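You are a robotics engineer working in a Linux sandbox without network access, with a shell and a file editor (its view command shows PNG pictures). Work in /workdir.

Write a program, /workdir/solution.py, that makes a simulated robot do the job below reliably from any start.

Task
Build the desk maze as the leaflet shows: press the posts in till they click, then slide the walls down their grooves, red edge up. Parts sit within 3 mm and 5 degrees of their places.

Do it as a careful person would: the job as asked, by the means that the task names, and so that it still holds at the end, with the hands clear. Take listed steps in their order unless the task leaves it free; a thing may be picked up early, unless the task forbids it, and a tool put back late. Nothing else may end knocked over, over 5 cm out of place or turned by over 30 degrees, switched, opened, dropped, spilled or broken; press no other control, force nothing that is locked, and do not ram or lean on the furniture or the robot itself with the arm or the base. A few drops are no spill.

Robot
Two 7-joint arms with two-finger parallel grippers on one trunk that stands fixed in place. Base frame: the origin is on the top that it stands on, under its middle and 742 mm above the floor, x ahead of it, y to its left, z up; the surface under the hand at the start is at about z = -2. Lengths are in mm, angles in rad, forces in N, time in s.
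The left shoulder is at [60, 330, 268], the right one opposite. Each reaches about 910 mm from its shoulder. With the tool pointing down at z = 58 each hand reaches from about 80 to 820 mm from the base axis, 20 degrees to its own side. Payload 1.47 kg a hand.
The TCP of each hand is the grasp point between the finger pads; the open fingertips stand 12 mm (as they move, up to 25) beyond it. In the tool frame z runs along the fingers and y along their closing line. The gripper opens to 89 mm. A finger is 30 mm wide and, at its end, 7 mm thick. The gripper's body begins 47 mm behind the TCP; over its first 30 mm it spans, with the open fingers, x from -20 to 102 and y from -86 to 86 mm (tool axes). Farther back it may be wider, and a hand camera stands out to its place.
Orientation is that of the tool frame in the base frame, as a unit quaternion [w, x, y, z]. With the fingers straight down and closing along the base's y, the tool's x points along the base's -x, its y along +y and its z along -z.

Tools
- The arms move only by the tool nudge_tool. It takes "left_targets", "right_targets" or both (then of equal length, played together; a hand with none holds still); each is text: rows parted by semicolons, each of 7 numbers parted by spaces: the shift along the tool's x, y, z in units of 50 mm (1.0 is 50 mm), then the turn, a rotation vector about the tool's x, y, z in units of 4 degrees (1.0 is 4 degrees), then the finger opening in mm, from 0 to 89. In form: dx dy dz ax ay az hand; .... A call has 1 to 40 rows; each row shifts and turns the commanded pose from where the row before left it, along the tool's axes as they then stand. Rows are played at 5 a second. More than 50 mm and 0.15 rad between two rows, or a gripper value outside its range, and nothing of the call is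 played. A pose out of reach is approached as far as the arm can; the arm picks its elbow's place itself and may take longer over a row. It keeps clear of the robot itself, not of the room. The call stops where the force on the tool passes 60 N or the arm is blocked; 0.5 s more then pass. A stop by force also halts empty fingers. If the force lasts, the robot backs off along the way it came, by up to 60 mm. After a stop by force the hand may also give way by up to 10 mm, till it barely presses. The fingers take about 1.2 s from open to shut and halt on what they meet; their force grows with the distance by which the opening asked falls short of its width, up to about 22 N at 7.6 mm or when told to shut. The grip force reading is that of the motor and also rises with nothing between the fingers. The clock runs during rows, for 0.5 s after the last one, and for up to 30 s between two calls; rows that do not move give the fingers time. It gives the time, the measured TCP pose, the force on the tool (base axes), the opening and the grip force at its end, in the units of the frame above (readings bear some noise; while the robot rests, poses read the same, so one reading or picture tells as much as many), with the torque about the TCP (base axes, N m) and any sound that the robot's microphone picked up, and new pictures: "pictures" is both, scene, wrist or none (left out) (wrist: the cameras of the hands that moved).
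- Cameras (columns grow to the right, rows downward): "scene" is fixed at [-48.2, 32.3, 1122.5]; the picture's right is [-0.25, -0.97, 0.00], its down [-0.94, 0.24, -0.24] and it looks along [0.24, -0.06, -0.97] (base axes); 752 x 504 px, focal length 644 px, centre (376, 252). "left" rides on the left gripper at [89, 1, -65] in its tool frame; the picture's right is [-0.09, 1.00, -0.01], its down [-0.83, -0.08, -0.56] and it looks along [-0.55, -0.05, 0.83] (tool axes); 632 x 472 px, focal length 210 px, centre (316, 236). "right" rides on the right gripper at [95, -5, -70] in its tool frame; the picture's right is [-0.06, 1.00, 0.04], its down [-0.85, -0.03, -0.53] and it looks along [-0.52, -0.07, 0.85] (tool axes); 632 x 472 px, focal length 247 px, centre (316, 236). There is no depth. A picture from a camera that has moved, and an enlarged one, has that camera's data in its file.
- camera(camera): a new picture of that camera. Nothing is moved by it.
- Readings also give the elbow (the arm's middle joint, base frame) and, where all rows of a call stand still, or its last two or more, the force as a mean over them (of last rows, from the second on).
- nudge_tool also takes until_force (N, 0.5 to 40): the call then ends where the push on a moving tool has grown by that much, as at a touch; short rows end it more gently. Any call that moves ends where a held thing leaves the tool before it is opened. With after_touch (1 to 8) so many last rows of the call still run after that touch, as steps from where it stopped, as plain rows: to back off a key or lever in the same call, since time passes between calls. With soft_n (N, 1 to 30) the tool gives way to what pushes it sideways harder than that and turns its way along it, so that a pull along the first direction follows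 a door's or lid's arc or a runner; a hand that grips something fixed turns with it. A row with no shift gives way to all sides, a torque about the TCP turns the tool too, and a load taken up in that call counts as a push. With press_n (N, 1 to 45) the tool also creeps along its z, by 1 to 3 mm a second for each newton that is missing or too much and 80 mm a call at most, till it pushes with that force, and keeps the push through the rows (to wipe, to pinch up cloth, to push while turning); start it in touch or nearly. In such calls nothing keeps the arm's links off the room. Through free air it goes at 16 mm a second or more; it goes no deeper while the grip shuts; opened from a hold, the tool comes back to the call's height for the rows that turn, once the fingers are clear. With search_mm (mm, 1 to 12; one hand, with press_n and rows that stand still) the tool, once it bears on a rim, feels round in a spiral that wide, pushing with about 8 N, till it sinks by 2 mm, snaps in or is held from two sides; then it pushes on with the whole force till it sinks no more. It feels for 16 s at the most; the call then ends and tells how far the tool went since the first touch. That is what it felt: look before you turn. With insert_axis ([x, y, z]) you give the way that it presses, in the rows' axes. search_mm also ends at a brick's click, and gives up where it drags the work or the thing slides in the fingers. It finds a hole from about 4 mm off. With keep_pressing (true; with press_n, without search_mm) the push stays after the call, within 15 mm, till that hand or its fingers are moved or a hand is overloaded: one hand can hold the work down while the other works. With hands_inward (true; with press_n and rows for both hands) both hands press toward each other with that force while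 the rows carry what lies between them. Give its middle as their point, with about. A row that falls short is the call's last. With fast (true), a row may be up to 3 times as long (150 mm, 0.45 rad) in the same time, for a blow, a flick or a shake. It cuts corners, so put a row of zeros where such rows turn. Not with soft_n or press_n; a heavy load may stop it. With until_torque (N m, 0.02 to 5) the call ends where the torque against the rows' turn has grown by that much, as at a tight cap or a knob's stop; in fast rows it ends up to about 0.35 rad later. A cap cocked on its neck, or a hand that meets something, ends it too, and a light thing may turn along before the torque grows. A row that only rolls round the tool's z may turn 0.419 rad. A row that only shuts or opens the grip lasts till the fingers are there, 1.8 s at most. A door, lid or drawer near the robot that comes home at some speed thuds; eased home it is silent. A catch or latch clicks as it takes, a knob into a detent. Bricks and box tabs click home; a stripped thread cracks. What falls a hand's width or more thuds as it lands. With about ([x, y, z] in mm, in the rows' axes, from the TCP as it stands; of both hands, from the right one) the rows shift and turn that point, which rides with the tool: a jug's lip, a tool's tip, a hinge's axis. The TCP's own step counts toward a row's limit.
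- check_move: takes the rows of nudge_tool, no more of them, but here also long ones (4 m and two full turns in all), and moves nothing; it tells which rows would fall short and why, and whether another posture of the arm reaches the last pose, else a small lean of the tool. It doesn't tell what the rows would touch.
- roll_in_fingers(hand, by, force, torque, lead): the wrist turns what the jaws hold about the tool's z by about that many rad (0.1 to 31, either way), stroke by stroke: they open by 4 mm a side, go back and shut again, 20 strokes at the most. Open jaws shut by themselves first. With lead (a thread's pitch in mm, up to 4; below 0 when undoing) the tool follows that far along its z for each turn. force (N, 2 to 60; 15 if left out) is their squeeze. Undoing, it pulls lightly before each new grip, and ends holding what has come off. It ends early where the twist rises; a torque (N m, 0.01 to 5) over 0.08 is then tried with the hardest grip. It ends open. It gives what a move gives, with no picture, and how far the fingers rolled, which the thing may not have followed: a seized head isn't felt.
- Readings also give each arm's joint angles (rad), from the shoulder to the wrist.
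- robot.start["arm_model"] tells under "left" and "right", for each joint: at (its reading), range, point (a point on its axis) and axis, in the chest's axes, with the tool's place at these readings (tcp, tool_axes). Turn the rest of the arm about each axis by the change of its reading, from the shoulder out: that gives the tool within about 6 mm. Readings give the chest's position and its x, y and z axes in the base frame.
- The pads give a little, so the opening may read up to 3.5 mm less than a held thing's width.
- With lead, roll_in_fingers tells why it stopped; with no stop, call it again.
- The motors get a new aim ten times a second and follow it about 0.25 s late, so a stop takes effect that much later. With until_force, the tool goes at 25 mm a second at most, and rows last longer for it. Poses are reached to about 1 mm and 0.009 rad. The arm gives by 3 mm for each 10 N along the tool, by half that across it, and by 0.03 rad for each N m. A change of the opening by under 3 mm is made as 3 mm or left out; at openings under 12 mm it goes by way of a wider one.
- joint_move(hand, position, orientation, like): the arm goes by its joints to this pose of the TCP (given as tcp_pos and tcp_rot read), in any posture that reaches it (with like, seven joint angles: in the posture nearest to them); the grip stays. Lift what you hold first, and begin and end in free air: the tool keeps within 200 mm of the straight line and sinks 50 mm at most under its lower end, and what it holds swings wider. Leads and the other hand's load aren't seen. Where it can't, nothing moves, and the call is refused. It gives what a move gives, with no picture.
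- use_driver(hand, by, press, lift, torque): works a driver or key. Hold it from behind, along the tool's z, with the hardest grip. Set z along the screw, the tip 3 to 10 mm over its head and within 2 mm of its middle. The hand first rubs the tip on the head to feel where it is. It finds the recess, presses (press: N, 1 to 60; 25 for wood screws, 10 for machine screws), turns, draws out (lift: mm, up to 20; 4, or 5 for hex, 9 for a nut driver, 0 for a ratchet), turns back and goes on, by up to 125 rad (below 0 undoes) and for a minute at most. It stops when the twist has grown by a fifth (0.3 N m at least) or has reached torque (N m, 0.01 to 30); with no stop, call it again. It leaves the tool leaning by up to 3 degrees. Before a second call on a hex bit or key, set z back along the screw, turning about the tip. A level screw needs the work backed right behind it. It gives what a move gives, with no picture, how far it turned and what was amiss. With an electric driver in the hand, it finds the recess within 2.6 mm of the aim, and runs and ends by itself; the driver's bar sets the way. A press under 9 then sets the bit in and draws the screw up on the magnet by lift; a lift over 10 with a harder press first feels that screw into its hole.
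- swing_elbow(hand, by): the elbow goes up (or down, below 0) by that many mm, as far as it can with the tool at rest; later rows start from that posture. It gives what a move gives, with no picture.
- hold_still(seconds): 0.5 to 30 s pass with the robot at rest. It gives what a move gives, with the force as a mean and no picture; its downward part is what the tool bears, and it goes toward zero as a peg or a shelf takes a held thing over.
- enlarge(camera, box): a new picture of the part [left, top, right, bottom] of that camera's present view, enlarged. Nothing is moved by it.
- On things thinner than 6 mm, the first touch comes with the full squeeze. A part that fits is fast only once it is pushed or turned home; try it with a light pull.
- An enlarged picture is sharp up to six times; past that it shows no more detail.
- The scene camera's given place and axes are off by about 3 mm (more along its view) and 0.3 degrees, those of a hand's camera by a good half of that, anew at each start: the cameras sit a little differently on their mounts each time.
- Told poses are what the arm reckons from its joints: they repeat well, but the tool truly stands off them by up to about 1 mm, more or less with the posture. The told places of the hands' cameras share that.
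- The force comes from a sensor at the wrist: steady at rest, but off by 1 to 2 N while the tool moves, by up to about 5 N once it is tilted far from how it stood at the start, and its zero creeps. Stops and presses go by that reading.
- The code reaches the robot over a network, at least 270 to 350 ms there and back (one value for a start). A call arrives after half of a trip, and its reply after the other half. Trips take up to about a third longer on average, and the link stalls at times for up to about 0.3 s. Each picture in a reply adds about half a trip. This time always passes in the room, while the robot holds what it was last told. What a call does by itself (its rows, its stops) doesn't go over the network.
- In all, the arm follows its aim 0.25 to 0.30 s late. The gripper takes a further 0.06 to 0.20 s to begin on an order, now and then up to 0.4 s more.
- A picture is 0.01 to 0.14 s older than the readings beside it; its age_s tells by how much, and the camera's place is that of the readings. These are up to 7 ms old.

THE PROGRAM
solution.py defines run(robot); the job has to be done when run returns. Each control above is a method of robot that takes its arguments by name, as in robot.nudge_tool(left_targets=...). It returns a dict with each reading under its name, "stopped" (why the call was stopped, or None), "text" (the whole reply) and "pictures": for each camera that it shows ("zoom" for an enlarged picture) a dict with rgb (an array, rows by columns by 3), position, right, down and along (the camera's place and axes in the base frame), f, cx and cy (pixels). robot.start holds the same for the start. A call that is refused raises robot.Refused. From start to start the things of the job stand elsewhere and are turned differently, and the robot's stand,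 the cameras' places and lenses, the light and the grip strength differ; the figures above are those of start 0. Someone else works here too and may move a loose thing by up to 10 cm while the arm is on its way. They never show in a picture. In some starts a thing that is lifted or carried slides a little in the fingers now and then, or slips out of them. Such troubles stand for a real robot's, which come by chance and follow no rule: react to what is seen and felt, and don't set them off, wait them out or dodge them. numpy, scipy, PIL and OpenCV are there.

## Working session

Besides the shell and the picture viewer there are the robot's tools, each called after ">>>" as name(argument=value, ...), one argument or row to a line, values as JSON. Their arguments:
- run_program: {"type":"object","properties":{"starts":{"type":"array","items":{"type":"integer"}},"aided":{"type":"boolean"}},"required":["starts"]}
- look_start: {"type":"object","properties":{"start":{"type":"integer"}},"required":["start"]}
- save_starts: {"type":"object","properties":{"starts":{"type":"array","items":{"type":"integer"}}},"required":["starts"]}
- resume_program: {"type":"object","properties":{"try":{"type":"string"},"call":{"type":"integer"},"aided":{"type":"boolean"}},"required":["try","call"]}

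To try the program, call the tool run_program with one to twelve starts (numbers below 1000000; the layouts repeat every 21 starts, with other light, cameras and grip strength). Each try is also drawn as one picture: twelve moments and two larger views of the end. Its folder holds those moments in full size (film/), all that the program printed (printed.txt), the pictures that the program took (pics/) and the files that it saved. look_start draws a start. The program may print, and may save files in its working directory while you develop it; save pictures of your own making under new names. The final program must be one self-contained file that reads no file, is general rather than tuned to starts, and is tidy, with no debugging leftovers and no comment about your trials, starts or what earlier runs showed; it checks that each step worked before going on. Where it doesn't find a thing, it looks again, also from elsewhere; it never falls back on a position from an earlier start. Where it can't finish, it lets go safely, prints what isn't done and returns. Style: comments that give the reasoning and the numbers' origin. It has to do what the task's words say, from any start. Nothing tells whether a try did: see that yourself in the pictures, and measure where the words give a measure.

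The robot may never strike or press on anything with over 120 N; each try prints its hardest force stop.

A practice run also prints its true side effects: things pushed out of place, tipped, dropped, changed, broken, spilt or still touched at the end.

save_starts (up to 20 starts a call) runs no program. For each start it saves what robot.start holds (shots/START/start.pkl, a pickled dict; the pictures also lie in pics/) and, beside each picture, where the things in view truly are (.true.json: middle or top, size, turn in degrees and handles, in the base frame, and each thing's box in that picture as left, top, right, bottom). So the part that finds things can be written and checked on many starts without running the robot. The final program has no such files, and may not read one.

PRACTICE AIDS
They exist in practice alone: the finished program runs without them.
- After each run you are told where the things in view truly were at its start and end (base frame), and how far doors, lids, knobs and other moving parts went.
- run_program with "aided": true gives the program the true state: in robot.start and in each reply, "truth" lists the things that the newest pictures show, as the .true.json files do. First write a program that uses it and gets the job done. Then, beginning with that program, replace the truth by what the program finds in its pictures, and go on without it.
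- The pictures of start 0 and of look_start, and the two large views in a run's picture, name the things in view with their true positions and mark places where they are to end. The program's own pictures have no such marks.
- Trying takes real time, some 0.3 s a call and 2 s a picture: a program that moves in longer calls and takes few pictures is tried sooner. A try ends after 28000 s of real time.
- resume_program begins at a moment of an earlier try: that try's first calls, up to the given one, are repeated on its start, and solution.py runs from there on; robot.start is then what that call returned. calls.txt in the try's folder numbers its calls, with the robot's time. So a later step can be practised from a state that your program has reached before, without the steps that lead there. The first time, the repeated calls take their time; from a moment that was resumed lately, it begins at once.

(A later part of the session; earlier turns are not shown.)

```bash
cd /workdir/src && cat p8_build.py
```

```text
# ---------------------------------------------------------------------------- the job

# Places from which to search the table, to either side of the board and in its axes.
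SEARCH_GRID = (70, -20), (110, 150), (330, 60), (300, -140), (130, -220), (500, 120), (500, -140)


class Builder:
    """Carries out the job step by step, looking and feeling as it goes."""

    def __init__(self, robot):
        self.arms = {hand: Arm(robot, hand) for hand in HANDS}
        self.planner = Planner(self.arms)
        self.desk = None
        self.plan = []
        self.losses = []  # places near which a part was last known to be
        self.searches = self.sweeps = 0  # of single places, and of the whole table in vain
        self.let_downs = []  # poses of suspects that were no parts
        self.unchecked = None  # (arm, pose) of a part that is going in, or has just gone in
        self.went_home = False  # whether that part was heard or felt to go home

    # Getting about

    def lift(self, arm, height, step=40.0):
        """Raise a hand. If some part of the robot is over it, step aside so that the next try finds room."""
        try:
            arm.rise(height - arm.tool[2, 3], step)
        except Blocked:
            for reach, heading in itertools.product((40, 80), np.arange(8) * np.pi / 4):
                way = apply(turn(z=heading), (reach, 0, height - arm.tool[2, 3]))
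                stages = [shift(*k * way) @ arm.tool for k in (0.25, 0.5, 0.75, 1)]
                if clearance(sum(map(arm.solids, stages), []), self.desk.things()) > 0 and arm.reaches(stages[-1]):
                    arm.glide(stages[-1], step)
                    break
            raise

    def travel(self, arm, tool, joints):
        """Bring a hand to a pose in free air."""
        near = arm.stands_like(joints, 0.3) and apart(arm.tool, tool) < 40
        if self.desk is None:  # before the survey the hands stay high
            arm.swing(tool, joints)
        elif near:
            arm.glide(tool)
        else:
            start, end, last = self.planner.route(arm, tool, joints)
            if start[2, 3] > arm.tool[2, 3] + 5:
                self.lift(arm, start[2, 3])
            arm.swing(end, last)
            if end[2, 3] > tool[2, 3] + 1:
                arm.glide(tool)

    def rest(self, arm, number=0):
        tool, joints = self.planner.rests[arm.hand][number]
        if not arm.stands_like(joints, 0.3) or np.linalg.norm((tool - arm.tool)[:3, 3]) > 10:
            self.travel(arm, tool, joints)

    def go(self, way):
        arm, other = way.arm, self.arms[OTHER[way.arm.hand]]
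        rising = [solid for up in (0, 80, 160) for solid in arm.solids(shift(z=up) @ arm.tool)]
        if clearance(rising, self.planner.resting[other.hand][way.rest]) < 15 and apart(arm.tool, way.hover) > 40:
            self.rest(arm)  # or the other hand would hem it in
        self.rest(other, way.rest)
        self.travel(arm, way.hover, way.joints)

    def look_from(self, arm, tool):
        """A picture from a pose well above the table, or None if the arm cannot get there."""
        joints = arm.chain.posture(tool)
        if joints is None:
            return None
        self.travel(arm, tool, joints)
        return arm.look()

    # Finding things

    def survey(self):
        """Find the board, calibrate the cameras on it, and take note of all else."""
        for arm in self.arms.values():
            arm.grip(WIDE)
            if arm.tool[2, 3] < 290:
                arm.rise(300 - arm.tool[2, 3])
            self.rest(arm)
        views, board = [], None
        # Each hand looks over its half of the table, inward and outward; then again from elsewhere.
        for ahead, height in ((300, 300), (350, 260), (320, 340)):
            for hand, arm in self.arms.items():
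                for aside, heading in ((430, -90), (200, -90), (380, 100)):
                    tool = downward((ahead, SIDE[hand] * aside, height), SIDE[hand] * heading * DEG)
                    views += filter(None, [self.look_from(arm, tool)])
                self.rest(arm)
            sightings = [(find_board(view, BOARD_THICK), view) for view in views]
            sightings = [(apart(guess.frame, view.frame), guess) for guess, view in sightings if guess]
            if sightings:
                board = min(sightings, key=lambda sighting: sighting[0])[1]
                break
        if board is None:
            raise Trouble("the board is not to be found")
        board = self.retry(lambda attempt: self.calibrate(board, views, attempt))
        self.desk = self.planner.desk = Desk(board, [arm.chain.shoulder for arm in self.arms.values()], views)
        for view in views:
            self.desk.notice(view, view.on_level(view.centre, view.eye[2] / 2), 380)
        self.plan = self.retry(self.read_leaflet)

    @staticmethod
    def retry(step, attempts=4):
        for attempt in range(attempts - 1):
            try:
                return step(attempt)
            except Trouble as trouble:
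                print(f"Trying again: {trouble}")
        return step(attempts - 1)

    def calibrate(self, board, views, attempt):
        """Each hand sees the board from three places and feels its height; all views are then mended."""
        close, touched = [], {}
        for hand, arm in self.arms.items():
            self.rest(self.arms[OTHER[hand]])
            heading = bearing(board.frame[:3, 3] - arm.chain.shoulder) + SIDE[hand] * (0.8 + 0.1 * attempt)
            for along, about in ((-90, 0), (90, 0), (0, np.pi)):
                place = apply(board.frame, (SIDE[hand] * along, -10, 160 + 15 * attempt))
                close += filter(None, [self.look_from(arm, downward(place, heading + about))])
            arm.grip(30)
            arm.rise(board.z + fingertip(30) + 22 - arm.tool[2, 3])
            if arm.touch_down(50, force=3.0, step=2.0) < 2:
                raise Trouble("the board is not to be felt")
            touched[hand] = arm.told[2, 3] - fingertip(30)
            arm.opening = WIDE
            arm.rise(200)
        board, corrections = calibrate(close, board, touched)
        views += close
        for hand, arm in self.arms.items():
            arm.offset, arm.mount = corrections[hand]
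        for view in views:
            view.frame = corrections[view.hand][0] @ view.told @ corrections[view.hand][1]
        log("board", board.numbers, touched, [(a.offset[:3, 3], a.mount[:3, 3]) for a in self.arms.values()])
        return board

    def read_leaflet(self, attempt):
        """The walls of the leaflet's plan, in the order of its steps."""
        sheet, bounds = self.desk.leaflet
        arm = self.arms[HANDS[(attempt + 1) % 2]]
        self.rest(self.arms[OTHER[arm.hand]])
        place = self.desk.board.frame @ shift(70 - 25 * attempt, 70, 250)
        self.look_from(arm, downward(place[:3, 3], self.desk.board.yaw + np.pi / 2, -0.55))
        middle = bounds.mean(0)
        for across, up in ((1, 0), (0, 0), (1, 1), (0, 1)):  # quarter by quarter, till the plan shows
            quarter = box((middle[0], bounds[across, 0]), (middle[1], bounds[up, 1]), 0)
            try:
                walls = read_plan(arm.look(apply(sheet, corners(quarter))), sheet)
            except Trouble:
                continue
            if all(edge in walls for edge in EDGES if leaflet_step(edge) > 3):  # a maze is closed all round
                log("plan", [w for w in walls if leaflet_step(w) == 3])
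                return sorted(walls, key=leaflet_step)
        raise Trouble("the leaflet's plan is not to be read")

    def look_over(self, point, height=230):
        """Bring a camera over a place on the table, from another side than last time; returns its arm or None."""
        self.searches += 1
        way = self.planner.viewpoint(point, height, 2.4 * self.searches)
        if way:
            self.go(way)
            way.arm.grip(WIDE)
        return way and way.arm

    def search(self, kind, point):
        """Look for parts around a place. While one is missing, all that is white gets a closer look."""
        desk, point = self.desk, np.r_[point[:2], self.desk.board.table]
        arm = self.look_over(point)
        if arm is None:
            return
        view = arm.look()
        desk.notice(view, point, 260)
        needed = len(NODES if kind == "post" else self.plan) - len(desk.built[kind])
        log("search", kind, point, needed, len(desk.parts(kind)), [f[:2, 3] for f in desk.suspects(view, kind, point)], pic=(view, desk.shapes[kind], pose(point), _dump(self)))
        suspects = [frame for frame in desk.suspects(view, kind, point)
                    if sum(apart(frame, other) < 12 for other in self.let_downs) < 2 + self.sweeps]
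        for frame in suspects[:4]:
            if len(desk.parts(kind)) < needed or desk.level(frame[:3, 3]) == desk.board.z:
                part = Part(desk.shapes[kind], frame)
                if self.examine(arm, part):
                    desk.loose.append(part)
                else:
                    self.let_downs.append(frame)

    def find_board_again(self):
        """Measure the board's place anew by its posts' red tops, in case it has been pushed."""
        old = self.desk.board
        arm = self.look_over(old.frame[:3, 3], 260)
        view = arm and arm.look()
        guess = view and find_board(view, old.z)
        guess = Board(*guess.numbers[:4], old.scale) if guess else old
        tops = [(node, find_mark(view, guess, node, True)) for node in self.desk.built["post"] if view]
        tops = [(node, top) for node, top in tops if top is not None]
        if len(tops) >= 3:
            def placed(x):
                return Board(x[0], x[1], old.z, x[2], old.scale)

            self.desk.board = placed(least_squares(
                lambda x: np.ravel([(placed(x).at(node)[:3, 3] - top)[:2] for node, top in tops]),
                guess.numbers[[0, 1, 3]], loss="soft_l1").x)
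            log("board again", self.desk.board.numbers)

    def examine(self, arm, part):
        """Find a part's exact pose in an enlarged picture; returns whether it is there."""
        desk, shape = self.desk, part.shape
        view = arm.look(apply(part.frame, corners(grown(part.solid, 8 + shape.size.max() / 5)[1])))
        others = desk.kit(but=part)
        screens = [*others, *desk.stand, *desk.back, desk.leaflet]
        frame, share = locate_part(view, shape, part.frame, desk.levels_near(part.frame), screens)
        log("examine", shape.kind, frame[:3, 3], (frame - part.frame)[:3, 3], frame[2, :3], share, pic=(view, shape, frame, part.frame, np.eye(4), desk.levels_near(part.frame), screens))
        # One camera tells distance poorly, so what is in line with a known part of this kind is that part.
        twins = [unit(other[:3, 3] - view.eye) for other, bounds in others if bounds is shape.bounds]
        if (share < FITS or view.shows(apply(frame, shape.points), screens).mean() < 0.4
                or clearance([(frame, shape.bounds)], others) < -8
                or any(np.linalg.norm(np.cross(ray, frame[:3, 3] - view.eye)) < 7 for ray in twins)):
            return False
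        part.frame, part.distance = frame, 0.0
        return True

    def confirm(self, arm, part):
        """Measure a part's pose from close by, or strike it off the list."""
        if not (arm and self.examine(arm, part)):
            self.desk.loose.remove(part)
            self.desk.dismissed.append(part.frame)
            self.losses.append(part.frame[:3, 3])
            raise Trouble(f"there is no {part.shape.kind} where one was seen")

    def inspect(self, arm, also=(), too_high=None):
        """Measure how the part sits in the hand, in a picture that shows the points `also` too.

        One camera tells distance poorly. A touch that has shown the part to be lower
        than thought by `too_high` settles it.
        """
        shape, tool = arm.part.shape, arm.tool
        guess, axes, spread = tool @ arm.held, tool[:3, :3], (1.4, 1.4, 1.4, 0.005, 0.02, 0.01)
        view = arm.look([*apply(guess, corners(grown(arm.part.solid, 7)[1])), *also])
        ray = unit(guess[:3, 3] - view.eye)
        if too_high is not None:
            guess, spread = shift(*(-too_high * ray / ray[2])) @ guess, (3, 1.4, 0.1, 0.005, 0.08, 0.01)
            axes = np.column_stack([np.cross(tool[:3, 1], UP), tool[:3, 1], UP])
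        frame, share = fit_part(view, shape, [guess], axes, spread)
        log("inspect", shape.kind, (inverse(tool) @ frame - arm.held)[:3, 3], rotation_vector(inverse(tool) @ frame @ inverse(arm.held)) / DEG, share, pic=(view, shape, frame, guess, tool))
        if too_high is None and share < 0.75:  # it may have slid or turned between the pads
            guesses = [nudged(guess, axes, np.r_[depth * ray @ axes * (1, 0, 1), 0, pitch, 0])
                       for depth in (0, -8, 8) for pitch in np.arange(-60, 61, 6) * DEG]
            slid, support = fit_part(view, shape, guesses, axes, (16, 1.4, 16, 0.005, 0.1, 0.01), tries=3)
            if support > share + 0.1:
                frame, share = slid, support
                log("SLID", shape.kind, (inverse(tool) @ frame - arm.held)[:3, 3], rotation_vector(inverse(tool) @ frame @ inverse(arm.held)) / DEG, share, pic=(view, shape, frame, guess, tool))
        if share < 0.45:
            raise Trouble(f"the {shape.kind} in the {arm.hand} hand is not to be made out")
        arm.held = inverse(tool) @ frame
        return view

    def around(self, node):
        """Points that frame a socket, or the top of the post in it."""
        return apply(self.desk.board.at(node, HEIGHT * (node in self.desk.built["post"])), corners(box(28, 28, 0)))

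    def sight(self, view, node):
        """How far a socket, or the post in it, is from where it should be."""
        mark = find_mark(view, self.desk.board, node, node in self.desk.built["post"])
        if mark is None:
            log("unseen", node, pic=(view, self.desk.shapes["post"], self.desk.seat("post", node)))
            raise Lost(f"the place {node} of the board is not to be seen")
        return (mark - self.desk.board.at(node)[:3, 3]) * (1, 1, 0)

    # Handling parts

    def choose(self, parts, place):
        """The part that is easiest to take: (part, Approach, Grasp), or None."""
        for limit in (3, 20):  # the awkward grasps are many, so they are weighed only when no easy one is left
            best = None
            for part in sorted(parts, key=lambda part: part.cost):
                choice = self.planner.pick(part, place, limit)
                part.cost = choice[0].cost if choice else max(part.cost, limit)
                if choice:
                    best, limit = (part, *choice), min(part.cost, 3)
            if best:
                return best
        return None

    def drag(self, part):
        """Draw a part that is hemmed in toward the open, with the fingertips on its top."""
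        dragging = self.planner.dragging(part)
< truncated lines 286-351 >
...m.hand, way.cost, grasp, way.rest)
        self.rest(self.arms[OTHER[arm.hand]], way.rest)
        arm.grip(opening)
        if not arm.reaches(tool):
            raise Trouble(f"the {arm.hand} hand cannot get down to a {part.shape.kind}")
        # Fast to just over the tallest things, then feeling the way down between them.
        arm.settle(shift(z=self.desk.level(part.frame[:3, 3]) + 1.1 * HEIGHT + 42 - tool[2, 3]) @ tool)
        short = arm.touch_down(arm.tool[2, 3] - tool[2, 3], force=4.0)
        if short > 3.5:
            part.distance = np.inf
            raise Trouble("the fingers came down on something")
        arm.grip(0)
        log("gripped", short, arm.width, width, (arm.tool - tool)[:3, 3])
        if not -3.5 < arm.width - width < 1.5:  # the pads give by up to 3.5 mm
            arm.grip(opening)
            part.distance = np.inf
            raise Trouble(f"the fingers have missed the {part.shape.kind}")
        self.desk.loose.remove(part)
        missed = (inverse(arm.tool) @ tool)[:3, 3]
        arm.part, arm.held = part, shift(missed[0], 0, missed[2]) @ held
        arm.rise(way.hover[2, 3] - arm.tool[2, 3], step=20)

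    def hand_over(self, giver, ways):
        taker = ways[1].arm
        self.travel(giver, ways[0].tool, ways[0].joints)
        self.inspect(giver)
        options = [giver.tool @ relative for _, relative in handovers(giver.part.shape, giver.held, giver.width)]
        target = next((tool for tool in options if alike(ways[1].tool, tool, 0.25)), None)
        if target is None:
            return  # the part has shifted so much that this has to be planned anew
        width = np.ptp(giver.part.shape.bounds[:, 1])
        taker.grip(width + 2 * GAP)
        self.travel(taker, target @ shift(z=-STAND_OFF), ways[1].joints)
        taker.glide(target @ shift(z=-22), step=12)
        taker.glide(target, step=4, until_force=5.0)
        if np.linalg.norm((taker.tool - target)[:3, 3]) > 2.5:
            taker.back_off()
            raise Trouble("the hands have touched")
        taker.grip(0)
        log("taken", taker.width, (inverse(target) @ taker.tool)[:3, 3], rotation_vector(inverse(target) @ taker.tool) / DEG)
        if not -3.5 < taker.width - width < 1.5:
            taker.grip(width + 2 * GAP)
            taker.back_off()
            raise Trouble("the second hand has missed the part")
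        taker.part, taker.held = giver.part, squared(giver.part.shape, inverse(taker.tool) @ giver.tool @ giver.held)
        giver.release()
        giver.back_off()

    def set_down(self, arm):
        """Put the held part on a free spot of the table."""
        way = self.planner.free_spot(arm)
        log("set down", way.tool[:3, 3])
        self.go(way)
        arm.glide(shift(z=25) @ way.tool)
        arm.touch_down(27, force=3.0, step=3.0)
        part = Part(arm.part.shape, way.tool @ arm.held)
        part.failures[arm.hand] = arm.part.failures[arm.hand] + 0.4  # in time, the other hand gets its turn
        self.desk.loose.append(part)
        arm.release()
        arm.rise(way.hover[2, 3] - arm.tool[2, 3], step=20)

    def lower(self, arm, seat, rim):
        """Feel the held part down into its seat, `rim` mm deep. If it stays out, it is kept in hand.

        The joints' friction and the camera each leave it off by up to 1 mm, which is all
        the play that there is. Where it lands on the rim, the first of these errors is
        read off and mended, and the second is tried out.
        """
        self.unchecked, arm.clicked = (arm, seat), False
        arm.touch_down(arm.over(seat) + 2, force=4.0, step=2.5)
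        log("lowered", (arm.tool @ arm.held - seat)[:3, 3] @ seat[:3, :3], arm.force)
        for trial in (0, 0.8, -0.8):
            if arm.over(seat) > rim - 2.5 and arm.width > WIDTH / 3:
                error = (arm.tool @ arm.held - seat)[:2, 3]
                arm.glide(shift(*(trial * seat[:2, 0] - error), 4) @ arm.offset @ arm.aim, step=4.0)
                arm.touch_down(arm.over(seat) + 2, force=4.0, step=2.5)
                log("lowered again", trial, (arm.tool @ arm.held - seat)[:3, 3] @ seat[:3, :3], arm.force)
        if not arm.clicked and 2 < arm.over(seat) < HEIGHT - 8:  # it rubs in the grooves or on the peg's taper
            arm.touch_down(arm.over(seat) + 4, force=11.0, step=2.5)
            log("lowered harder", (arm.tool @ arm.held - seat)[:3, 3] @ seat[:3, :3], arm.force)
        if not arm.clicked and arm.over(seat) > min(rim / 2, 8):
            self.unchecked = None
            raise Trouble(f"the {arm.part.shape.kind} does not go down")

    def press_post(self, way, seat, node):
        """Press the held post into a socket till it clicks."""
        arm, peg = way.arm, PEG * self.desk.board.scale
        # With the peg on the board just behind the socket, one picture gives the exact way between them.
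        behind = shift(*(12 * np.cross(way.tool[:3, 1], UP) + peg * UP)) @ seat
        arm.glide(shift(z=25) @ behind @ inverse(arm.held), step=20)
        view = self.inspect(arm, self.around(node))
        if not alike(seat @ inverse(arm.held), way.tool, 0.1):
            raise Trouble("the post has turned in the fingers")
        self.sight(view, node)
        arm.glide(shift(z=8) @ behind @ inverse(arm.held), step=12)
        arm.touch_down(16, force=3.0, step=1.5)
        log("felt", arm.over(behind))
        if abs(arm.over(behind)) > 6:
            raise Trouble("the peg does not touch the board where it should")
        off = self.sight(self.inspect(arm, self.around(node), too_high=arm.over(behind)), node)
        log("socket", node, arm.hand, off)
        self.desk.follow(off)
        seat = shift(*off) @ seat
        arm.rise(10)
        arm.settle(shift(z=peg + 2) @ seat @ inverse(arm.held))
        log("settled", (arm.tool @ arm.held - seat)[:3, 3], rotation_vector(arm.tool @ arm.held @ inverse(seat)) / DEG)
        self.lower(arm, seat, peg)
        for force in (18.0, 30.0, 42.0):  # no harder than it takes, and not once the post slides in the fingers
            if not arm.clicked and arm.over(seat) > -3:
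                arm.press(max(arm.over(seat), 0) + 3, force)
                log("pressed", force, arm.clicked, (arm.tool @ arm.held - seat)[:3, 3], arm.force)
        self.went_home = arm.clicked
        arm.release()

    def slide_wall(self, way, seat, edge):
        """Slide the held wall down between two posts."""
        arm, board = way.arm, self.desk.board
        entry = shift(z=HEIGHT * board.scale + 2)
        # From 65 mm to the side the camera sees both posts past the wall and the fingers.
        aside = 65 * seat[:3, 1] * np.copysign(1, seat[:3, 1] @ (board.frame - seat)[:3, 3])
        arm.glide(shift(*(aside + 23 * UP)) @ entry @ way.tool, step=20)
        self.inspect(arm)
        if not alike(seat @ inverse(arm.held), way.tool, 0.1):
            raise Trouble("the wall has turned in the fingers")
        near, far = sorted(edge, key=lambda node: -board.at(node)[:, 3] @ way.tool[:, 0])
        offs = {node: self.sight(arm.look(self.around(node)), node) for node in edge}
        span = (board.at(far) - board.at(near))[:3, 3]
        seat = swung(seat, board.at(near)[:3, 3], np.cross(span, offs[far] - offs[near]) / (span @ span))
        log("tops", edge, arm.hand, offs[near], offs[far])

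        def second_look():
            """The wall's near end and its post are close together now, unless the one hides the other."""
            view = self.inspect(arm, self.around(near))
            view.screens.append((arm.tool @ arm.held, arm.part.shape.bounds))
            top = find_mark(view, board, near, True, reach=3.0)
            if top is not None:
                offs[near][:2] = top[:2] - board.at(near)[:2, 3]
            log("near", top is not None, offs[near])
            return shift(*offs[near]) @ entry @ seat @ inverse(arm.held)

        arm.settle(shift(*offs[near]) @ entry @ seat @ inverse(arm.held), second_look)
        self.desk.follow(offs[near])
        seat = shift(*offs[near]) @ seat
        log("settled", (arm.tool @ arm.held - seat)[:3, 3] @ seat[:3, :3], rotation_vector(arm.tool @ arm.held @ inverse(seat)) / DEG @ seat[:3, :3])
        self.lower(arm, seat, HEIGHT * board.scale)
        self.went_home = abs(arm.over(seat)) < 1.5
        arm.release()

    def sits_right(self, view, kind, place):
        """Whether a view shows a part's red top at its place; seen aslant, one that stands proud is off."""
        board = self.desk.board
        if kind == "post":
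            top = find_mark(view, board, place, True)
            log("sits", None if top is None else top - board.at(place, HEIGHT)[:3, 3])
            return top is not None and apart(pose(top), board.at(place)) < 2
        top = apply(self.desk.seat(kind, place), [board.scale * np.array([x, y, HEIGHT / 2])
                                                  for x in range(-38, 39, 4) for y in (-3, 0, 3)])
        columns, rows = view.project(top[view.shows(top)]).round().astype(int).T
        log("sits", len(rows), (redness(view.rgb[rows, columns]) > 0.35).mean())
        return len(rows) > 20 and (redness(view.rgb[rows, columns]) > 0.35).mean() > 0.9

    def push_home(self, arm, kind, seat):
        """Press on a part's top with shut fingertips; returns whether they feel it at its height."""
        arm.grip(0)
        top = seat[:3, 3] + UP * self.desk.shapes[kind].bounds[1, 2]
        tool = downward(top, bearing(-arm.tool[:, 0])) @ shift(z=-fingertip(0))
        arm.glide(shift(z=25) @ tool, step=15)
        height = arm.touch_down(30, force=3.0, step=2.0) - 5
        if height > -2:
            arm.press(height + 4, 42.0 if kind == "post" else 15.0)
            arm.rise(tool[2, 3] + max(height, 0) + 5 - (arm.offset @ arm.aim)[2, 3], step=10)
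            height = arm.touch_down(arm.tool[2, 3] - tool[2, 3] + 5, force=3.0, step=2.0) - 5
        log("pushed", height)
        arm.rise(40)
        return abs(height) < 1.5

    def check(self, kind, place):
        """See that the part just let go of is home; press it home if it is not."""
        arm, seat = self.unchecked
        arm.rise(self.desk.board.z + HEIGHT + 65 - arm.tool[2, 3], step=15)
        view = arm.look(apply(seat, corners(grown((seat, self.desk.shapes[kind].bounds), 8)[1])))
        home = self.went_home and self.sits_right(view, kind, place) or self.push_home(arm, kind, seat)
        self.unchecked, self.went_home = None, False
        if not home:
            self.losses.append(seat[:3, 3])
            raise Trouble(f"the {kind} has not gone home")
        self.desk.built[kind].append(place)

    def advance(self, kind, place):
        """Take the next step toward having a part at this place."""
        arm = next((arm for arm in self.arms.values() if arm.part), None)
        if self.unchecked:
            self.check(kind, place)
        elif arm is None:
            self.fetch(kind, place)
        elif arm.part.setbacks > 3:  # a new grip is worth a try
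            self.set_down(arm)
        elif placing := self.planner.placing(arm, arm.part.shape, arm.held, place):
            self.go(placing[0])
            (self.press_post if kind == "post" else self.slide_wall)(*placing, place)
        elif meeting := self.planner.meeting(arm):
            self.rest(meeting[1].arm)
            self.hand_over(arm, meeting)
        else:
            self.set_down(arm)

    def recover(self):
        """After trouble: find out what the hands still hold, and lift them clear."""
        for arm in self.arms.values():
            if arm.part and self.unchecked:  # it may be fast in the board, which would come along
                arm.release()
            elif arm.part:
                arm.rise(0, rest=4)
                arm.part.setbacks += 1
                if arm.width < WIDTH / 3:
                    print(f"A {arm.part.shape.kind} has slipped out of the {arm.hand} hand.")
                    self.losses += [arm.tool[:3, 3]] * 2  # worth a look from two sides
                    arm.release()
            if arm.tool[2, 3] < self.desk.board.table + HOVER - 20:
                self.lift(arm, self.desk.board.table + HOVER, step=15)

    def put(self, kind, place):
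        """Keep at it until a part of this kind sits at its place."""
        trouble, self.sweeps = None, 0
        for _ in range(50):
            try:
                if trouble:
                    self.recover()
                if isinstance(trouble, Lost):
                    self.find_board_again()
                trouble = None
                self.advance(kind, place)
            except Trouble as error:
                trouble = error
                print(f"Trying again: {error}")
            if place in self.desk.built[kind]:
                log("BUILT", kind, place)
                return
            if self.sweeps > 3:
                break
        raise Trouble(f"the {kind} at {place} would not go in")

    def review(self):
        """Look the maze over from up to five sides; returns the walls that never show at their places."""
        amiss = self.plan
        for _ in range(5):
            if amiss and (arm := self.look_over(self.desk.board.frame[:3, 3], 200)):
                view = arm.look()
                amiss = [edge for edge in amiss if not self.sits_right(view, "wall", edge)]
                log("review", amiss)
        return amiss

    def build(self):
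        self.survey()
        for node in SOCKETS:
            self.put("post", node)
        self.desk.loose, self.let_downs = self.desk.parts("wall"), []  # what else was taken for a post is none
        for edge in self.plan:
            self.put("wall", edge)
        for edge in self.review():  # walls are not locked in, so a later step may have knocked one out
            self.desk.built["wall"].remove(edge)
            self.losses.append(self.desk.seat("wall", edge)[:3, 3])
            self.put("wall", edge)

    def finish(self):
        """Put down whatever is still held and take the hands away."""
        def clear(arm):
            if self.desk:
                self.recover()
            if arm.part:
                self.set_down(arm)
            self.rest(arm)

        for arm in sorted(self.arms.values(), key=lambda arm: arm.part is None):
            try:
                self.retry(lambda _: clear(arm))
            except Trouble as trouble:
                print(f"The {arm.hand} hand stays where it is: {trouble}")


def run(robot):
    builder = Builder(robot)
    try:
        builder.build()
        print("The maze is built.")
    except Trouble as trouble:
        built = builder.desk.built if builder.desk else {"post": [], "wall": []}
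        print(f"Not finished: {trouble}.")
        print("Posts missing:", [node for node in SOCKETS if node not in built["post"]])
        print("Walls missing:", [edge for edge in builder.plan if edge not in built["wall"]] if builder.plan else "all")
    builder.finish()
```

```bash
cd /workdir/src && cat p5_arm.py p6_desk.py
```

```text
# --------------------------------------------------------------------------- the arms

def finger_solids(tool, opening):
    """The fingers: 7 mm thick over their last 12 mm and 13 mm behind that."""
    tip, half = fingertip(opening), opening / 2
    return [(tool, box(30, (side * half, side * (half + thick)), (tip - back, tip - front)))
            for side in (-1, 1) for thick, front, back in ((7, 0, 12), (13, 12, 50))]


def hand_solids(tool, opening):
    """The whole hand, as outlined in pictures that the other hand took of it."""
    return finger_solids(tool, opening) + [(tool, bounds) for bounds in (
        box(26, opening + 72, (-32, fingertip(opening) - 38)),  # finger links
        box(20, 116 + 0.68 * opening, (-75, -32)),              # knuckles
        box(52, 100, (-90, -45)),                               # body
        box(76, 104, (-215, -90)),                              # motor and flange
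        box((-58, 0), 34, (-120, -78)),                         # plug
        box((0, 114), 48, (-105, -52)))]                        # camera


class Chain:
    """The joints of an arm, as told by robot.start."""

    def __init__(self, start, hand):
        model = start["arm_model"][hand]
        chest = pose(start["chest position"], np.transpose(start["chest axes"]))
        self.rest = np.array(model["at"])
        self.low, self.high = np.transpose(model["range"]) + [[0.08], [-0.08]]  # nearer, the elbow swings out
        self.low[1:3], self.high[2] = (-1.5, -1.2), 1.2  # beyond these the arm folds onto its own column
        self.points = apply(chest, model["point"])
        self.axes = unit(np.array(model["axis"]) @ chest[:3, :3].T)
        self.tool = chest @ pose(model["tcp"], Rotation.from_matrix(np.transpose(model["tool_axes"])).as_matrix())
        self.shoulder = self.points[0]

    def forward(self, joints):
        """The tool's pose, and a point and a direction for each joint's axis."""
        frame, points, axes = np.eye(4), [], []
        for point, axis, angle in zip(self.points, self.axes, joints - self.rest):
            points.append(apply(frame, point))
            axes.append(frame[:3, :3] @ axis)
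            spin = rotation(angle * axis)
            frame = frame @ pose(point - spin @ point, spin)
        return frame @ self.tool, np.array(points), np.array(axes)

    def solve(self, target, joints):
        """Joint angles near these for a tool pose, or None. The third joint is spared: the elbow stays up."""
        ease = np.array([1, 1, 0.25, 1, 1, 1, 1])
        low, high = np.minimum(self.low, joints), np.maximum(self.high, joints)  # the robot may have gone farther
        for _ in range(30):
            tool, points, axes = self.forward(joints)
            error = np.r_[(target - tool)[:3, 3] / 300, rotation_vector(target @ inverse(tool))]
            if np.abs(error).max() < 5e-4:
                return joints
            slopes = np.vstack([np.cross(axes, tool[:3, 3] - points).T / 300, axes.T]) * ease
            step = ease * (slopes.T @ np.linalg.solve(slopes @ slopes.T + 1e-4 * np.eye(6), error))
            free = joints + step * min(1, 0.5 / max(np.abs(step).max(), 1e-9))
            joints = np.clip(free, low, high)
            ease = np.where(joints == free, ease, 0.02)
        return None

    def posture(self, target):
        """An elbow-up posture for a tool pose, or None."""
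        outward = bearing(target[:3, 3] - 250 * target[:3, 2] - self.shoulder)  # of the wrist
        seed = np.array([self.axes[0, 2] * outward, 0, 0, 2.4, 0, 0.7, 0])
        tool, _, axes = self.forward(seed)
        spin = Rotation.from_matrix((target @ inverse(tool))[:3, :3]).as_quat()
        roll = wrap(2 * np.arctan2(spin[:3] @ axes[6], spin[3]))
        # Near the ends of its range, the last joint may do better from the other end.
        rolls = (np.clip(roll, -2.8, 2.8), -np.sign(roll) * 2.8)[:1 + (abs(roll) > 2)]
        postures = [self.solve(target, np.r_[seed[:6], roll]) for roll in rolls]
        return min((joints for joints in postures if joints is not None), key=lambda j: abs(j[2]), default=None)

    def links(self, joints):
        """Solids of the shoulder with the upper arm, and of the forearm with the wrist."""
        _, points, axes = self.forward(joints)
        inward = self.axes[0, 2] * axes[1]  # the two arms are mirror images
        upper = rod(points[1] - 55 * inward, points[1] + 105 * inward, 42) + rod(points[1], points[3], 48)
        upper += rod(points[1] + 55 * inward, (2 * points[1] + points[3]) / 3 + 55 * inward, 42)
        lower = rod(points[3], points[5], 45) + rod(points[5] - 65 * axes[5], points[5] + 65 * axes[5], 40)
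        return upper, lower + rod(points[6] - 60 * axes[6], points[6] + 60 * axes[6], 40)


class Arm:
    """One arm with its gripper and camera. Poses are mended by `offset` on the way in and out."""

    def __init__(self, robot, hand):
        self.robot, self.hand = robot, hand
        self.chain = Chain(robot.start, hand)
        self.offset = self.mount = np.eye(4)
        self.clicked = False
        self.refused = []  # postures to which the robot has found no way
        self.read(robot.start)
        self.aim = self.told  # rows add to the commanded pose, which no reply tells
        self.opening = min(self.width, WIDE)
        self.lens = View(robot.camera(camera=hand)["pictures"][hand])
        self.bracket = inverse(self.told) @ self.lens.told
        self.part = self.held = None  # what it holds, and that part's pose in the tool frame

    @property
    def tool(self):
        return self.offset @ self.told

    def read(self, reply):
        w, x, y, z = reply[self.hand + "_tcp_rot"]
        self.told = pose(reply[self.hand + "_tcp_pos"], Rotation.from_quat([x, y, z, w]).as_matrix())
        self.joints = np.array(reply[self.hand + "_joint angles"])
        self.width = reply[self.hand + "_grip_width"]
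        self.force = np.array(reply[self.hand + "_ft_force"])
        self.clicked |= any(sound in str(reply.get("heard")) for sound in ("snap", "click"))

    def solids(self, tool, opening=None):
        load = [(tool @ self.held, self.part.shape.bounds)] if self.part else []
        return hand_solids(tool, self.width if opening is None else opening) + load

    def stands_like(self, joints, within=0.6):
        return np.abs(joints - self.joints).max() < within

    def over(self, seat):
        """How high the held part is over the pose that it is to have."""
        return (self.tool @ self.held - seat)[2, 3]

    def move(self, control, **arguments):
        try:
            reply = control(**arguments)
        except self.robot.Refused as refusal:
            raise Trouble(f"the {self.hand} arm refused a move: {refusal}") from refusal
        self.read(reply)
        log(None, reply, self.hand)
        return reply

    def swing(self, target, joints):
        """Go by the joints, to this posture.

        With a load the robot refuses wide swings; those are made in short legs along the same way.
        """
        def leg(goal, posture):
            try:
                reply = self.robot.joint_move(
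                    hand=self.hand, position=goal[:3, 3].tolist(), like=posture.tolist(),
                    orientation=np.roll(Rotation.from_matrix(goal[:3, :3]).as_quat(), 1).tolist())
            except self.robot.Refused as refusal:
                log("refused", str(refusal)[:200], self.joints, posture, goal[:3, 3])
                return False
            self.read(reply)
            log(None, reply, self.hand)
            self.aim = self.told if reply["stopped"] else goal
            if reply["stopped"]:
                raise Trouble(reply["stopped"])
            return True

        stages = list(np.linspace(self.joints, joints, 8)[1:-1]) if self.part else []
        while not leg(inverse(self.offset) @ target, joints):
            if not stages:
                self.refused.append(joints)
                raise Trouble(f"the {self.hand} arm finds no way")
            leg(self.chain.forward(stages[0])[0], stages.pop(0))

    def rows(self, goal, step, rest=0):
        """The straight way to a told pose in rows of at most `step` mm, then `rest` still rows."""
        way, spin = (goal - self.aim)[:3, 3], rotation_vector(inverse(self.aim) @ goal)
        count = min(int(np.ceil(max(np.linalg.norm(way) / step, np.linalg.norm(spin) / 0.12) - 1e-6)), 40 - rest)
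        rows = [np.r_[way @ self.aim[:3, :3] @ rotation(spin * k / count) / 50, spin / (4 * DEG)] / count
                for k in range(count)] + [np.zeros(6)] * max(rest, count == 0)
        text = "; ".join(" ".join(f"{number:.5f}" for number in (*row, self.opening)) for row in rows)
        return {self.hand + "_targets": text}

    def reaches(self, target):
        """Whether the robot itself finds the straight way to this pose open."""
        return "fall short" not in self.robot.check_move(**self.rows(inverse(self.offset) @ target, 20))["text"]

    def glide(self, target, step=40.0, rest=0, **feeling):
        """Go straight. A stop is trouble, except at a touch that the move feels for."""
        goal = inverse(self.offset) @ target
        reply = self.move(self.robot.nudge_tool, **self.rows(goal, step, rest), **feeling)
        stopped = reply["stopped"] or ""
        if "row's line" in stopped:
            line = unit((goal - self.aim)[:3, 3])
            self.aim = shift(*line * (line @ (self.told - goal)[:3, 3])) @ goal
        else:
            self.aim = self.told if stopped else goal
        if stopped and ("row's line" not in stopped or not feeling):
            raise Trouble(stopped)
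        if "out of reach" in reply["text"] and np.linalg.norm((self.told - goal)[:3, 3]) > 3:
            self.aim = self.told
            raise Blocked(f"the {self.hand} hand fell short")

    def rise(self, by, step=40.0, rest=0, **feeling):
        self.glide(shift(z=by) @ self.offset @ self.aim, step, rest, **feeling)

    def touch_down(self, by, force, step=5.0):
        """Sink until the push has grown by `force`; returns how much of the way was left."""
        lowest = self.aim[2, 3] - by
        self.rise(-by, step, until_force=force)
        return self.told[2, 3] - lowest

    def press(self, by, force):
        """From a touch, push straight down with this force on what may give by so much.

        The arm itself gives by 0.3 mm for each newton, and stretches outward by a
        fifth of that, which would drag the board along; the aim makes up for both.
        """
        more = float(np.clip(force - self.force[2], 1, 40))
        inward = unit(np.r_[(self.chain.shoulder - self.told[:3, 3])[:2], 0])
        way = (by + 0.3 * more) * (0.2 * inward - UP)
        self.glide(shift(*way) @ self.offset @ self.aim, step=2.0, until_force=more)

    def settle(self, target, second_look=None):
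        """Come down onto a pose from 18 mm above; halfway, `second_look` may tell a better one.

        By then the joints' friction pulls as it will further down. Most of the error
        that it leaves at a held part's foot is taken out; all of it would overshoot.
        """
        self.glide(shift(z=18) @ target, step=15.0)
        self.glide(shift(z=9) @ target, step=4.0)
        foot = (0, 0, 45)
        better = second_look() if second_look else target
        error = apply(target, foot) - apply(self.tool, foot)
        self.glide(shift(*0.7 * error[:2]) @ better, step=4.0)

    def grip(self, opening):
        if abs(opening - self.opening) > 0.5:
            self.opening = opening
            self.move(self.robot.nudge_tool, **self.rows(self.aim, 1.0, 2))

    def release(self):
        self.part = self.held = None
        self.grip(self.width + 2 * GAP)

    def back_off(self):
        self.glide(self.offset @ self.aim @ shift(z=-STAND_OFF - 15), step=20)

    def look(self, points=None):
        """A new picture, enlarged as far as these points allow."""
        if points is None:
            picture = self.robot.camera(camera=self.hand)["pictures"][self.hand]
        else:
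            self.lens.frame = self.tool @ self.bracket @ self.mount
            size = np.array(self.lens.rgb.shape[1::-1])
            pixels = np.clip(self.lens.project(points), 0, size)
            span = size * np.clip((np.ptp(pixels, axis=0) / size).max() * 1.1, 1 / 6, 0.98)
            corner = np.clip((pixels.min(0) + pixels.max(0) - span) / 2, 0, size - span)
            window = np.round(np.r_[corner, corner + span]).astype(int).tolist()
            picture = self.robot.enlarge(camera=self.hand, box=window)["pictures"]["zoom"]
        view = View(picture, self.offset, self.mount)
        view.hand, view.screens = self.hand, finger_solids(self.tool, self.width + 3)
        return view


# --------------------------------------------------------------------------- the desk

class Part:
    """A loose part."""

    def __init__(self, shape, frame, distance=np.inf):
        self.shape, self.frame = shape, frame
        self.distance = distance  # of the nearest camera that has seen it there
        self.cost = 1.0  # of taking it, when last planned
        self.setbacks = 0  # while in a hand
        self.failures = collections.Counter()  # by the traits of the grasps that failed on it

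    @property
    def solid(self):
        return self.frame, self.shape.bounds


class Desk:
    """What is known of the things on the table."""

    def __init__(self, board, shoulders, views):
        self.board = board
        self.shapes = {"post": post_shape(board.scale), "wall": wall_shape(board.scale)}
        self.built = {"post": list(CORNERS), "wall": []}
        self.loose = []
        self.dismissed = []  # poses of what has turned out not to be a part
        # The robot's fixed parts: the camera mast on its foot and bracket, and the arms' columns.
        self.stand = [*rod((-3, 0, 0), (-3, 0, 65), 52), (np.eye(4), box((-100, 70), 54, (60, 105))),
                      *rod((-15, 0, 100), (-45, 0, 900), 22)]
        for x, y, z in shoulders:
            self.stand += rod((x, y, 0), (x, y, 16), 63) + rod((x, y, 0), (x, y, z + 50), 50)
        self.mat = Mat(board)
        for view in views:
            self.mat.add(view)
        self.leaflet, self.back = find_leaflet(self.mat, views), find_back(self.mat)

    def seat(self, kind, place):
        """The pose of a post at a node, or of a wall on an edge."""
        if kind == "post":
            return self.board.at(place, HEIGHT / 2)
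        return self.board.at(np.add(*place) / 2, HEIGHT / 2) @ turn(z=bearing(np.subtract(*place)))

    def maze(self):
        return [(self.seat(kind, place), self.shapes[kind].bounds)
                for kind, places in self.built.items() for place in places]

    def slab(self):
        return self.board.frame, self.board.scale * box(
            3 * PITCH + 2 * BOARD_RIM, 2 * PITCH + 2 * BOARD_RIM, (-BOARD_THICK, 0))

    def kit(self, but=None):
        return self.maze() + [part.solid for part in self.loose if part is not but]

    def things(self, but=None):
        """All that a hand has to keep off, apart from the robot itself: table, board, then the rest."""
        table = self.mat.plane, box(3000, 3000, (-500, 0))
        return [table, self.slab(), grown(self.leaflet, 6), *self.back, *self.kit(but)]

    def level(self, point):
        """The height of what is under a point: the board or the table."""
        frame, bounds = self.slab()
        over = (np.abs(apply(inverse(frame), point)[:2]) < bounds[1, :2]).all()
        return self.board.z if over else self.board.table

    def levels_near(self, frame):
        """The heights on which the ends of a part at this pose may rest."""
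        return sorted({self.level(point) for point in frame[:3, 3] + corners(box(60, 60, 0))})

    def follow(self, off):
        """The board is loose and may creep. A sighting is off by as much, so it counts by half."""
        self.board = Board(*(self.board.numbers + np.r_[off[:2] / 2, 0, 0, 0]))

    def parts(self, kind):
        return [part for part in self.loose if part.shape.kind == kind]

    def notice(self, view, centre, half):
        """Take note of the standing walls and the free-lying posts within `half` of `centre`."""
        self.mat.add(view)
        for frame in spot_walls(view, self.board.table, self.board.scale):
            self.enter(view, "wall", frame)
        for frame, rating in self.bars(view, centre, half) if len(self.built["post"]) < len(NODES) else ():
            if rating > 0.25:
                self.enter(view, "post", frame @ turn(y=np.pi / 2))

    def bars(self, view, centre, half):
        """What may be posts on the table: (pose, rating). Labels, strips and highlights rate under 0.2."""
        scale = self.board.scale
        ring = np.array([(np.cos(a), np.sin(a), 0) for a in np.arange(24) * np.pi / 12]) * 32
        for frame, contrast in spot_bars(view, (*centre[:2], self.board.table + (WIDTH - 4) * scale), half,
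                                         (HEIGHT + 2) * scale, WIDTH * scale):
            yield frame @ shift(z=(4 - WIDTH / 2) * scale), contrast * self.mat.bare(frame[:3, 3] + ring).mean() ** 2

    def enter(self, view, kind, frame):
        """Add a sighting on the table to the list of loose parts, unless something known accounts for it."""
        shape, middle = self.shapes[kind], frame[:3, 3]
        distance = np.linalg.norm(view.eye - middle)
        known = [part for part in self.parts(kind) if clearance([part.solid], [(frame, shape.bounds)]) < -1]
        screens = [self.leaflet, *self.back, *self.stand, *self.maze()]
        if kind == "post":
            screens += [part.solid for part in self.parts("wall")]
        top = apply(frame, 1.1 * corners(shape.bounds))
        top = top[top[:, 2] > middle[2]]
        if (self.level(middle) != self.board.table or distance > 1.7 * (view.eye[2] - middle[2])
                or any(apart(other, frame) < 14 for other in self.dismissed) or not view.shows(top).all()
                or not view.shows(top.mean(0), [grown(solid, 3) for solid in screens]).all()):
            return
        if not known:
            self.loose.append(Part(shape, frame, distance))
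        elif distance < known[0].distance:
            known[0].frame, known[0].distance = frame, distance

    def suspects(self, view, kind, centre):
        """Rough poses of red or white things that nothing known accounts for, the likeliest part first."""
        board, length = self.board, self.shapes[kind].size.max()
        rims = [(board.at(node), box(WIDTH, WIDTH, 0)) for node in SOCKETS]
        accounted = [grown(solid, 2) for solid in self.things()[2:] + rims + self.stand + view.screens]
        smooth, unknown = cv2.GaussianBlur(view.rgb, (0, 0), 0.8), view.covered(accounted) == 0
        broad = np.ones((int(1.7 * HEIGHT * view.pixels_per_mm(centre)) | 1,) * 2)
        light = np.log(smooth[..., ::2].min(2) + 8)
        ground = cv2.erode(np.where(unknown, light, np.median(light)), broad)
        lighter = light - cv2.dilate(ground, broad) > 0.3
        white = lighter & ~self.mat.tinted(view) & (greenness(smooth) < 0.2) & (yellowness(smooth) < 0.4)
        mask = ndimage.binary_closing(white | (redness(smooth) > 0.4), iterations=2) & unknown
        found = []
        for frame, long, wide, _, _ in patches(view, ndimage.binary_opening(mask, np.ones((3, 3))), board.z):
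            # A part that has fallen or been moved lies on the board or where the mat was bare.
            line = apply(frame, np.outer(np.linspace(-0.4, 0.4, 9), (long, 0, 0)))
            new = max(self.mat.bare(line).mean(), self.level(frame[:3, 3]) == board.z)
            on_desk = new or self.mat.bare(apply(frame, corners(box(long + 30, wide + 30, 0)))).mean() > 0.5
            if 0.3 < long / length < 2.5 and on_desk:
                doubt = abs(np.log(long / length)) + max(1 - wide / WIDTH, 0) - new
                # In a long blob, a part may make up either end.
                for end in (-1, 1) if long > 1.4 * length else (0,):
                    found.append((doubt, frame @ shift(end * (long - length) / 2)))
        if kind == "post":  # one that touches something pale merges with it, but it is still a bar
            found += [(0.5 - 7 * rating, frame) for frame, rating in self.bars(view, centre, 250)
                      if view.shows(frame[:3, 3], accounted).all()]
        else:  # of one that stands on the dark board, only the top may show
            found += [(-2, frame) for frame in spot_walls(view, board.z, board.scale)
                      if self.level(frame[:3, 3]) == board.z and view.shows(apply(frame, HEIGHT / 2 * UP), accounted)]
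        lying = turn(y=np.pi / 2) if kind == "post" else np.eye(4)
        found.sort(key=lambda suspect: suspect[0] + apart(suspect[1], pose(centre)) / 300)
        return [frame @ lying for _, frame in found if apart(frame, pose(centre)) < 250]
```

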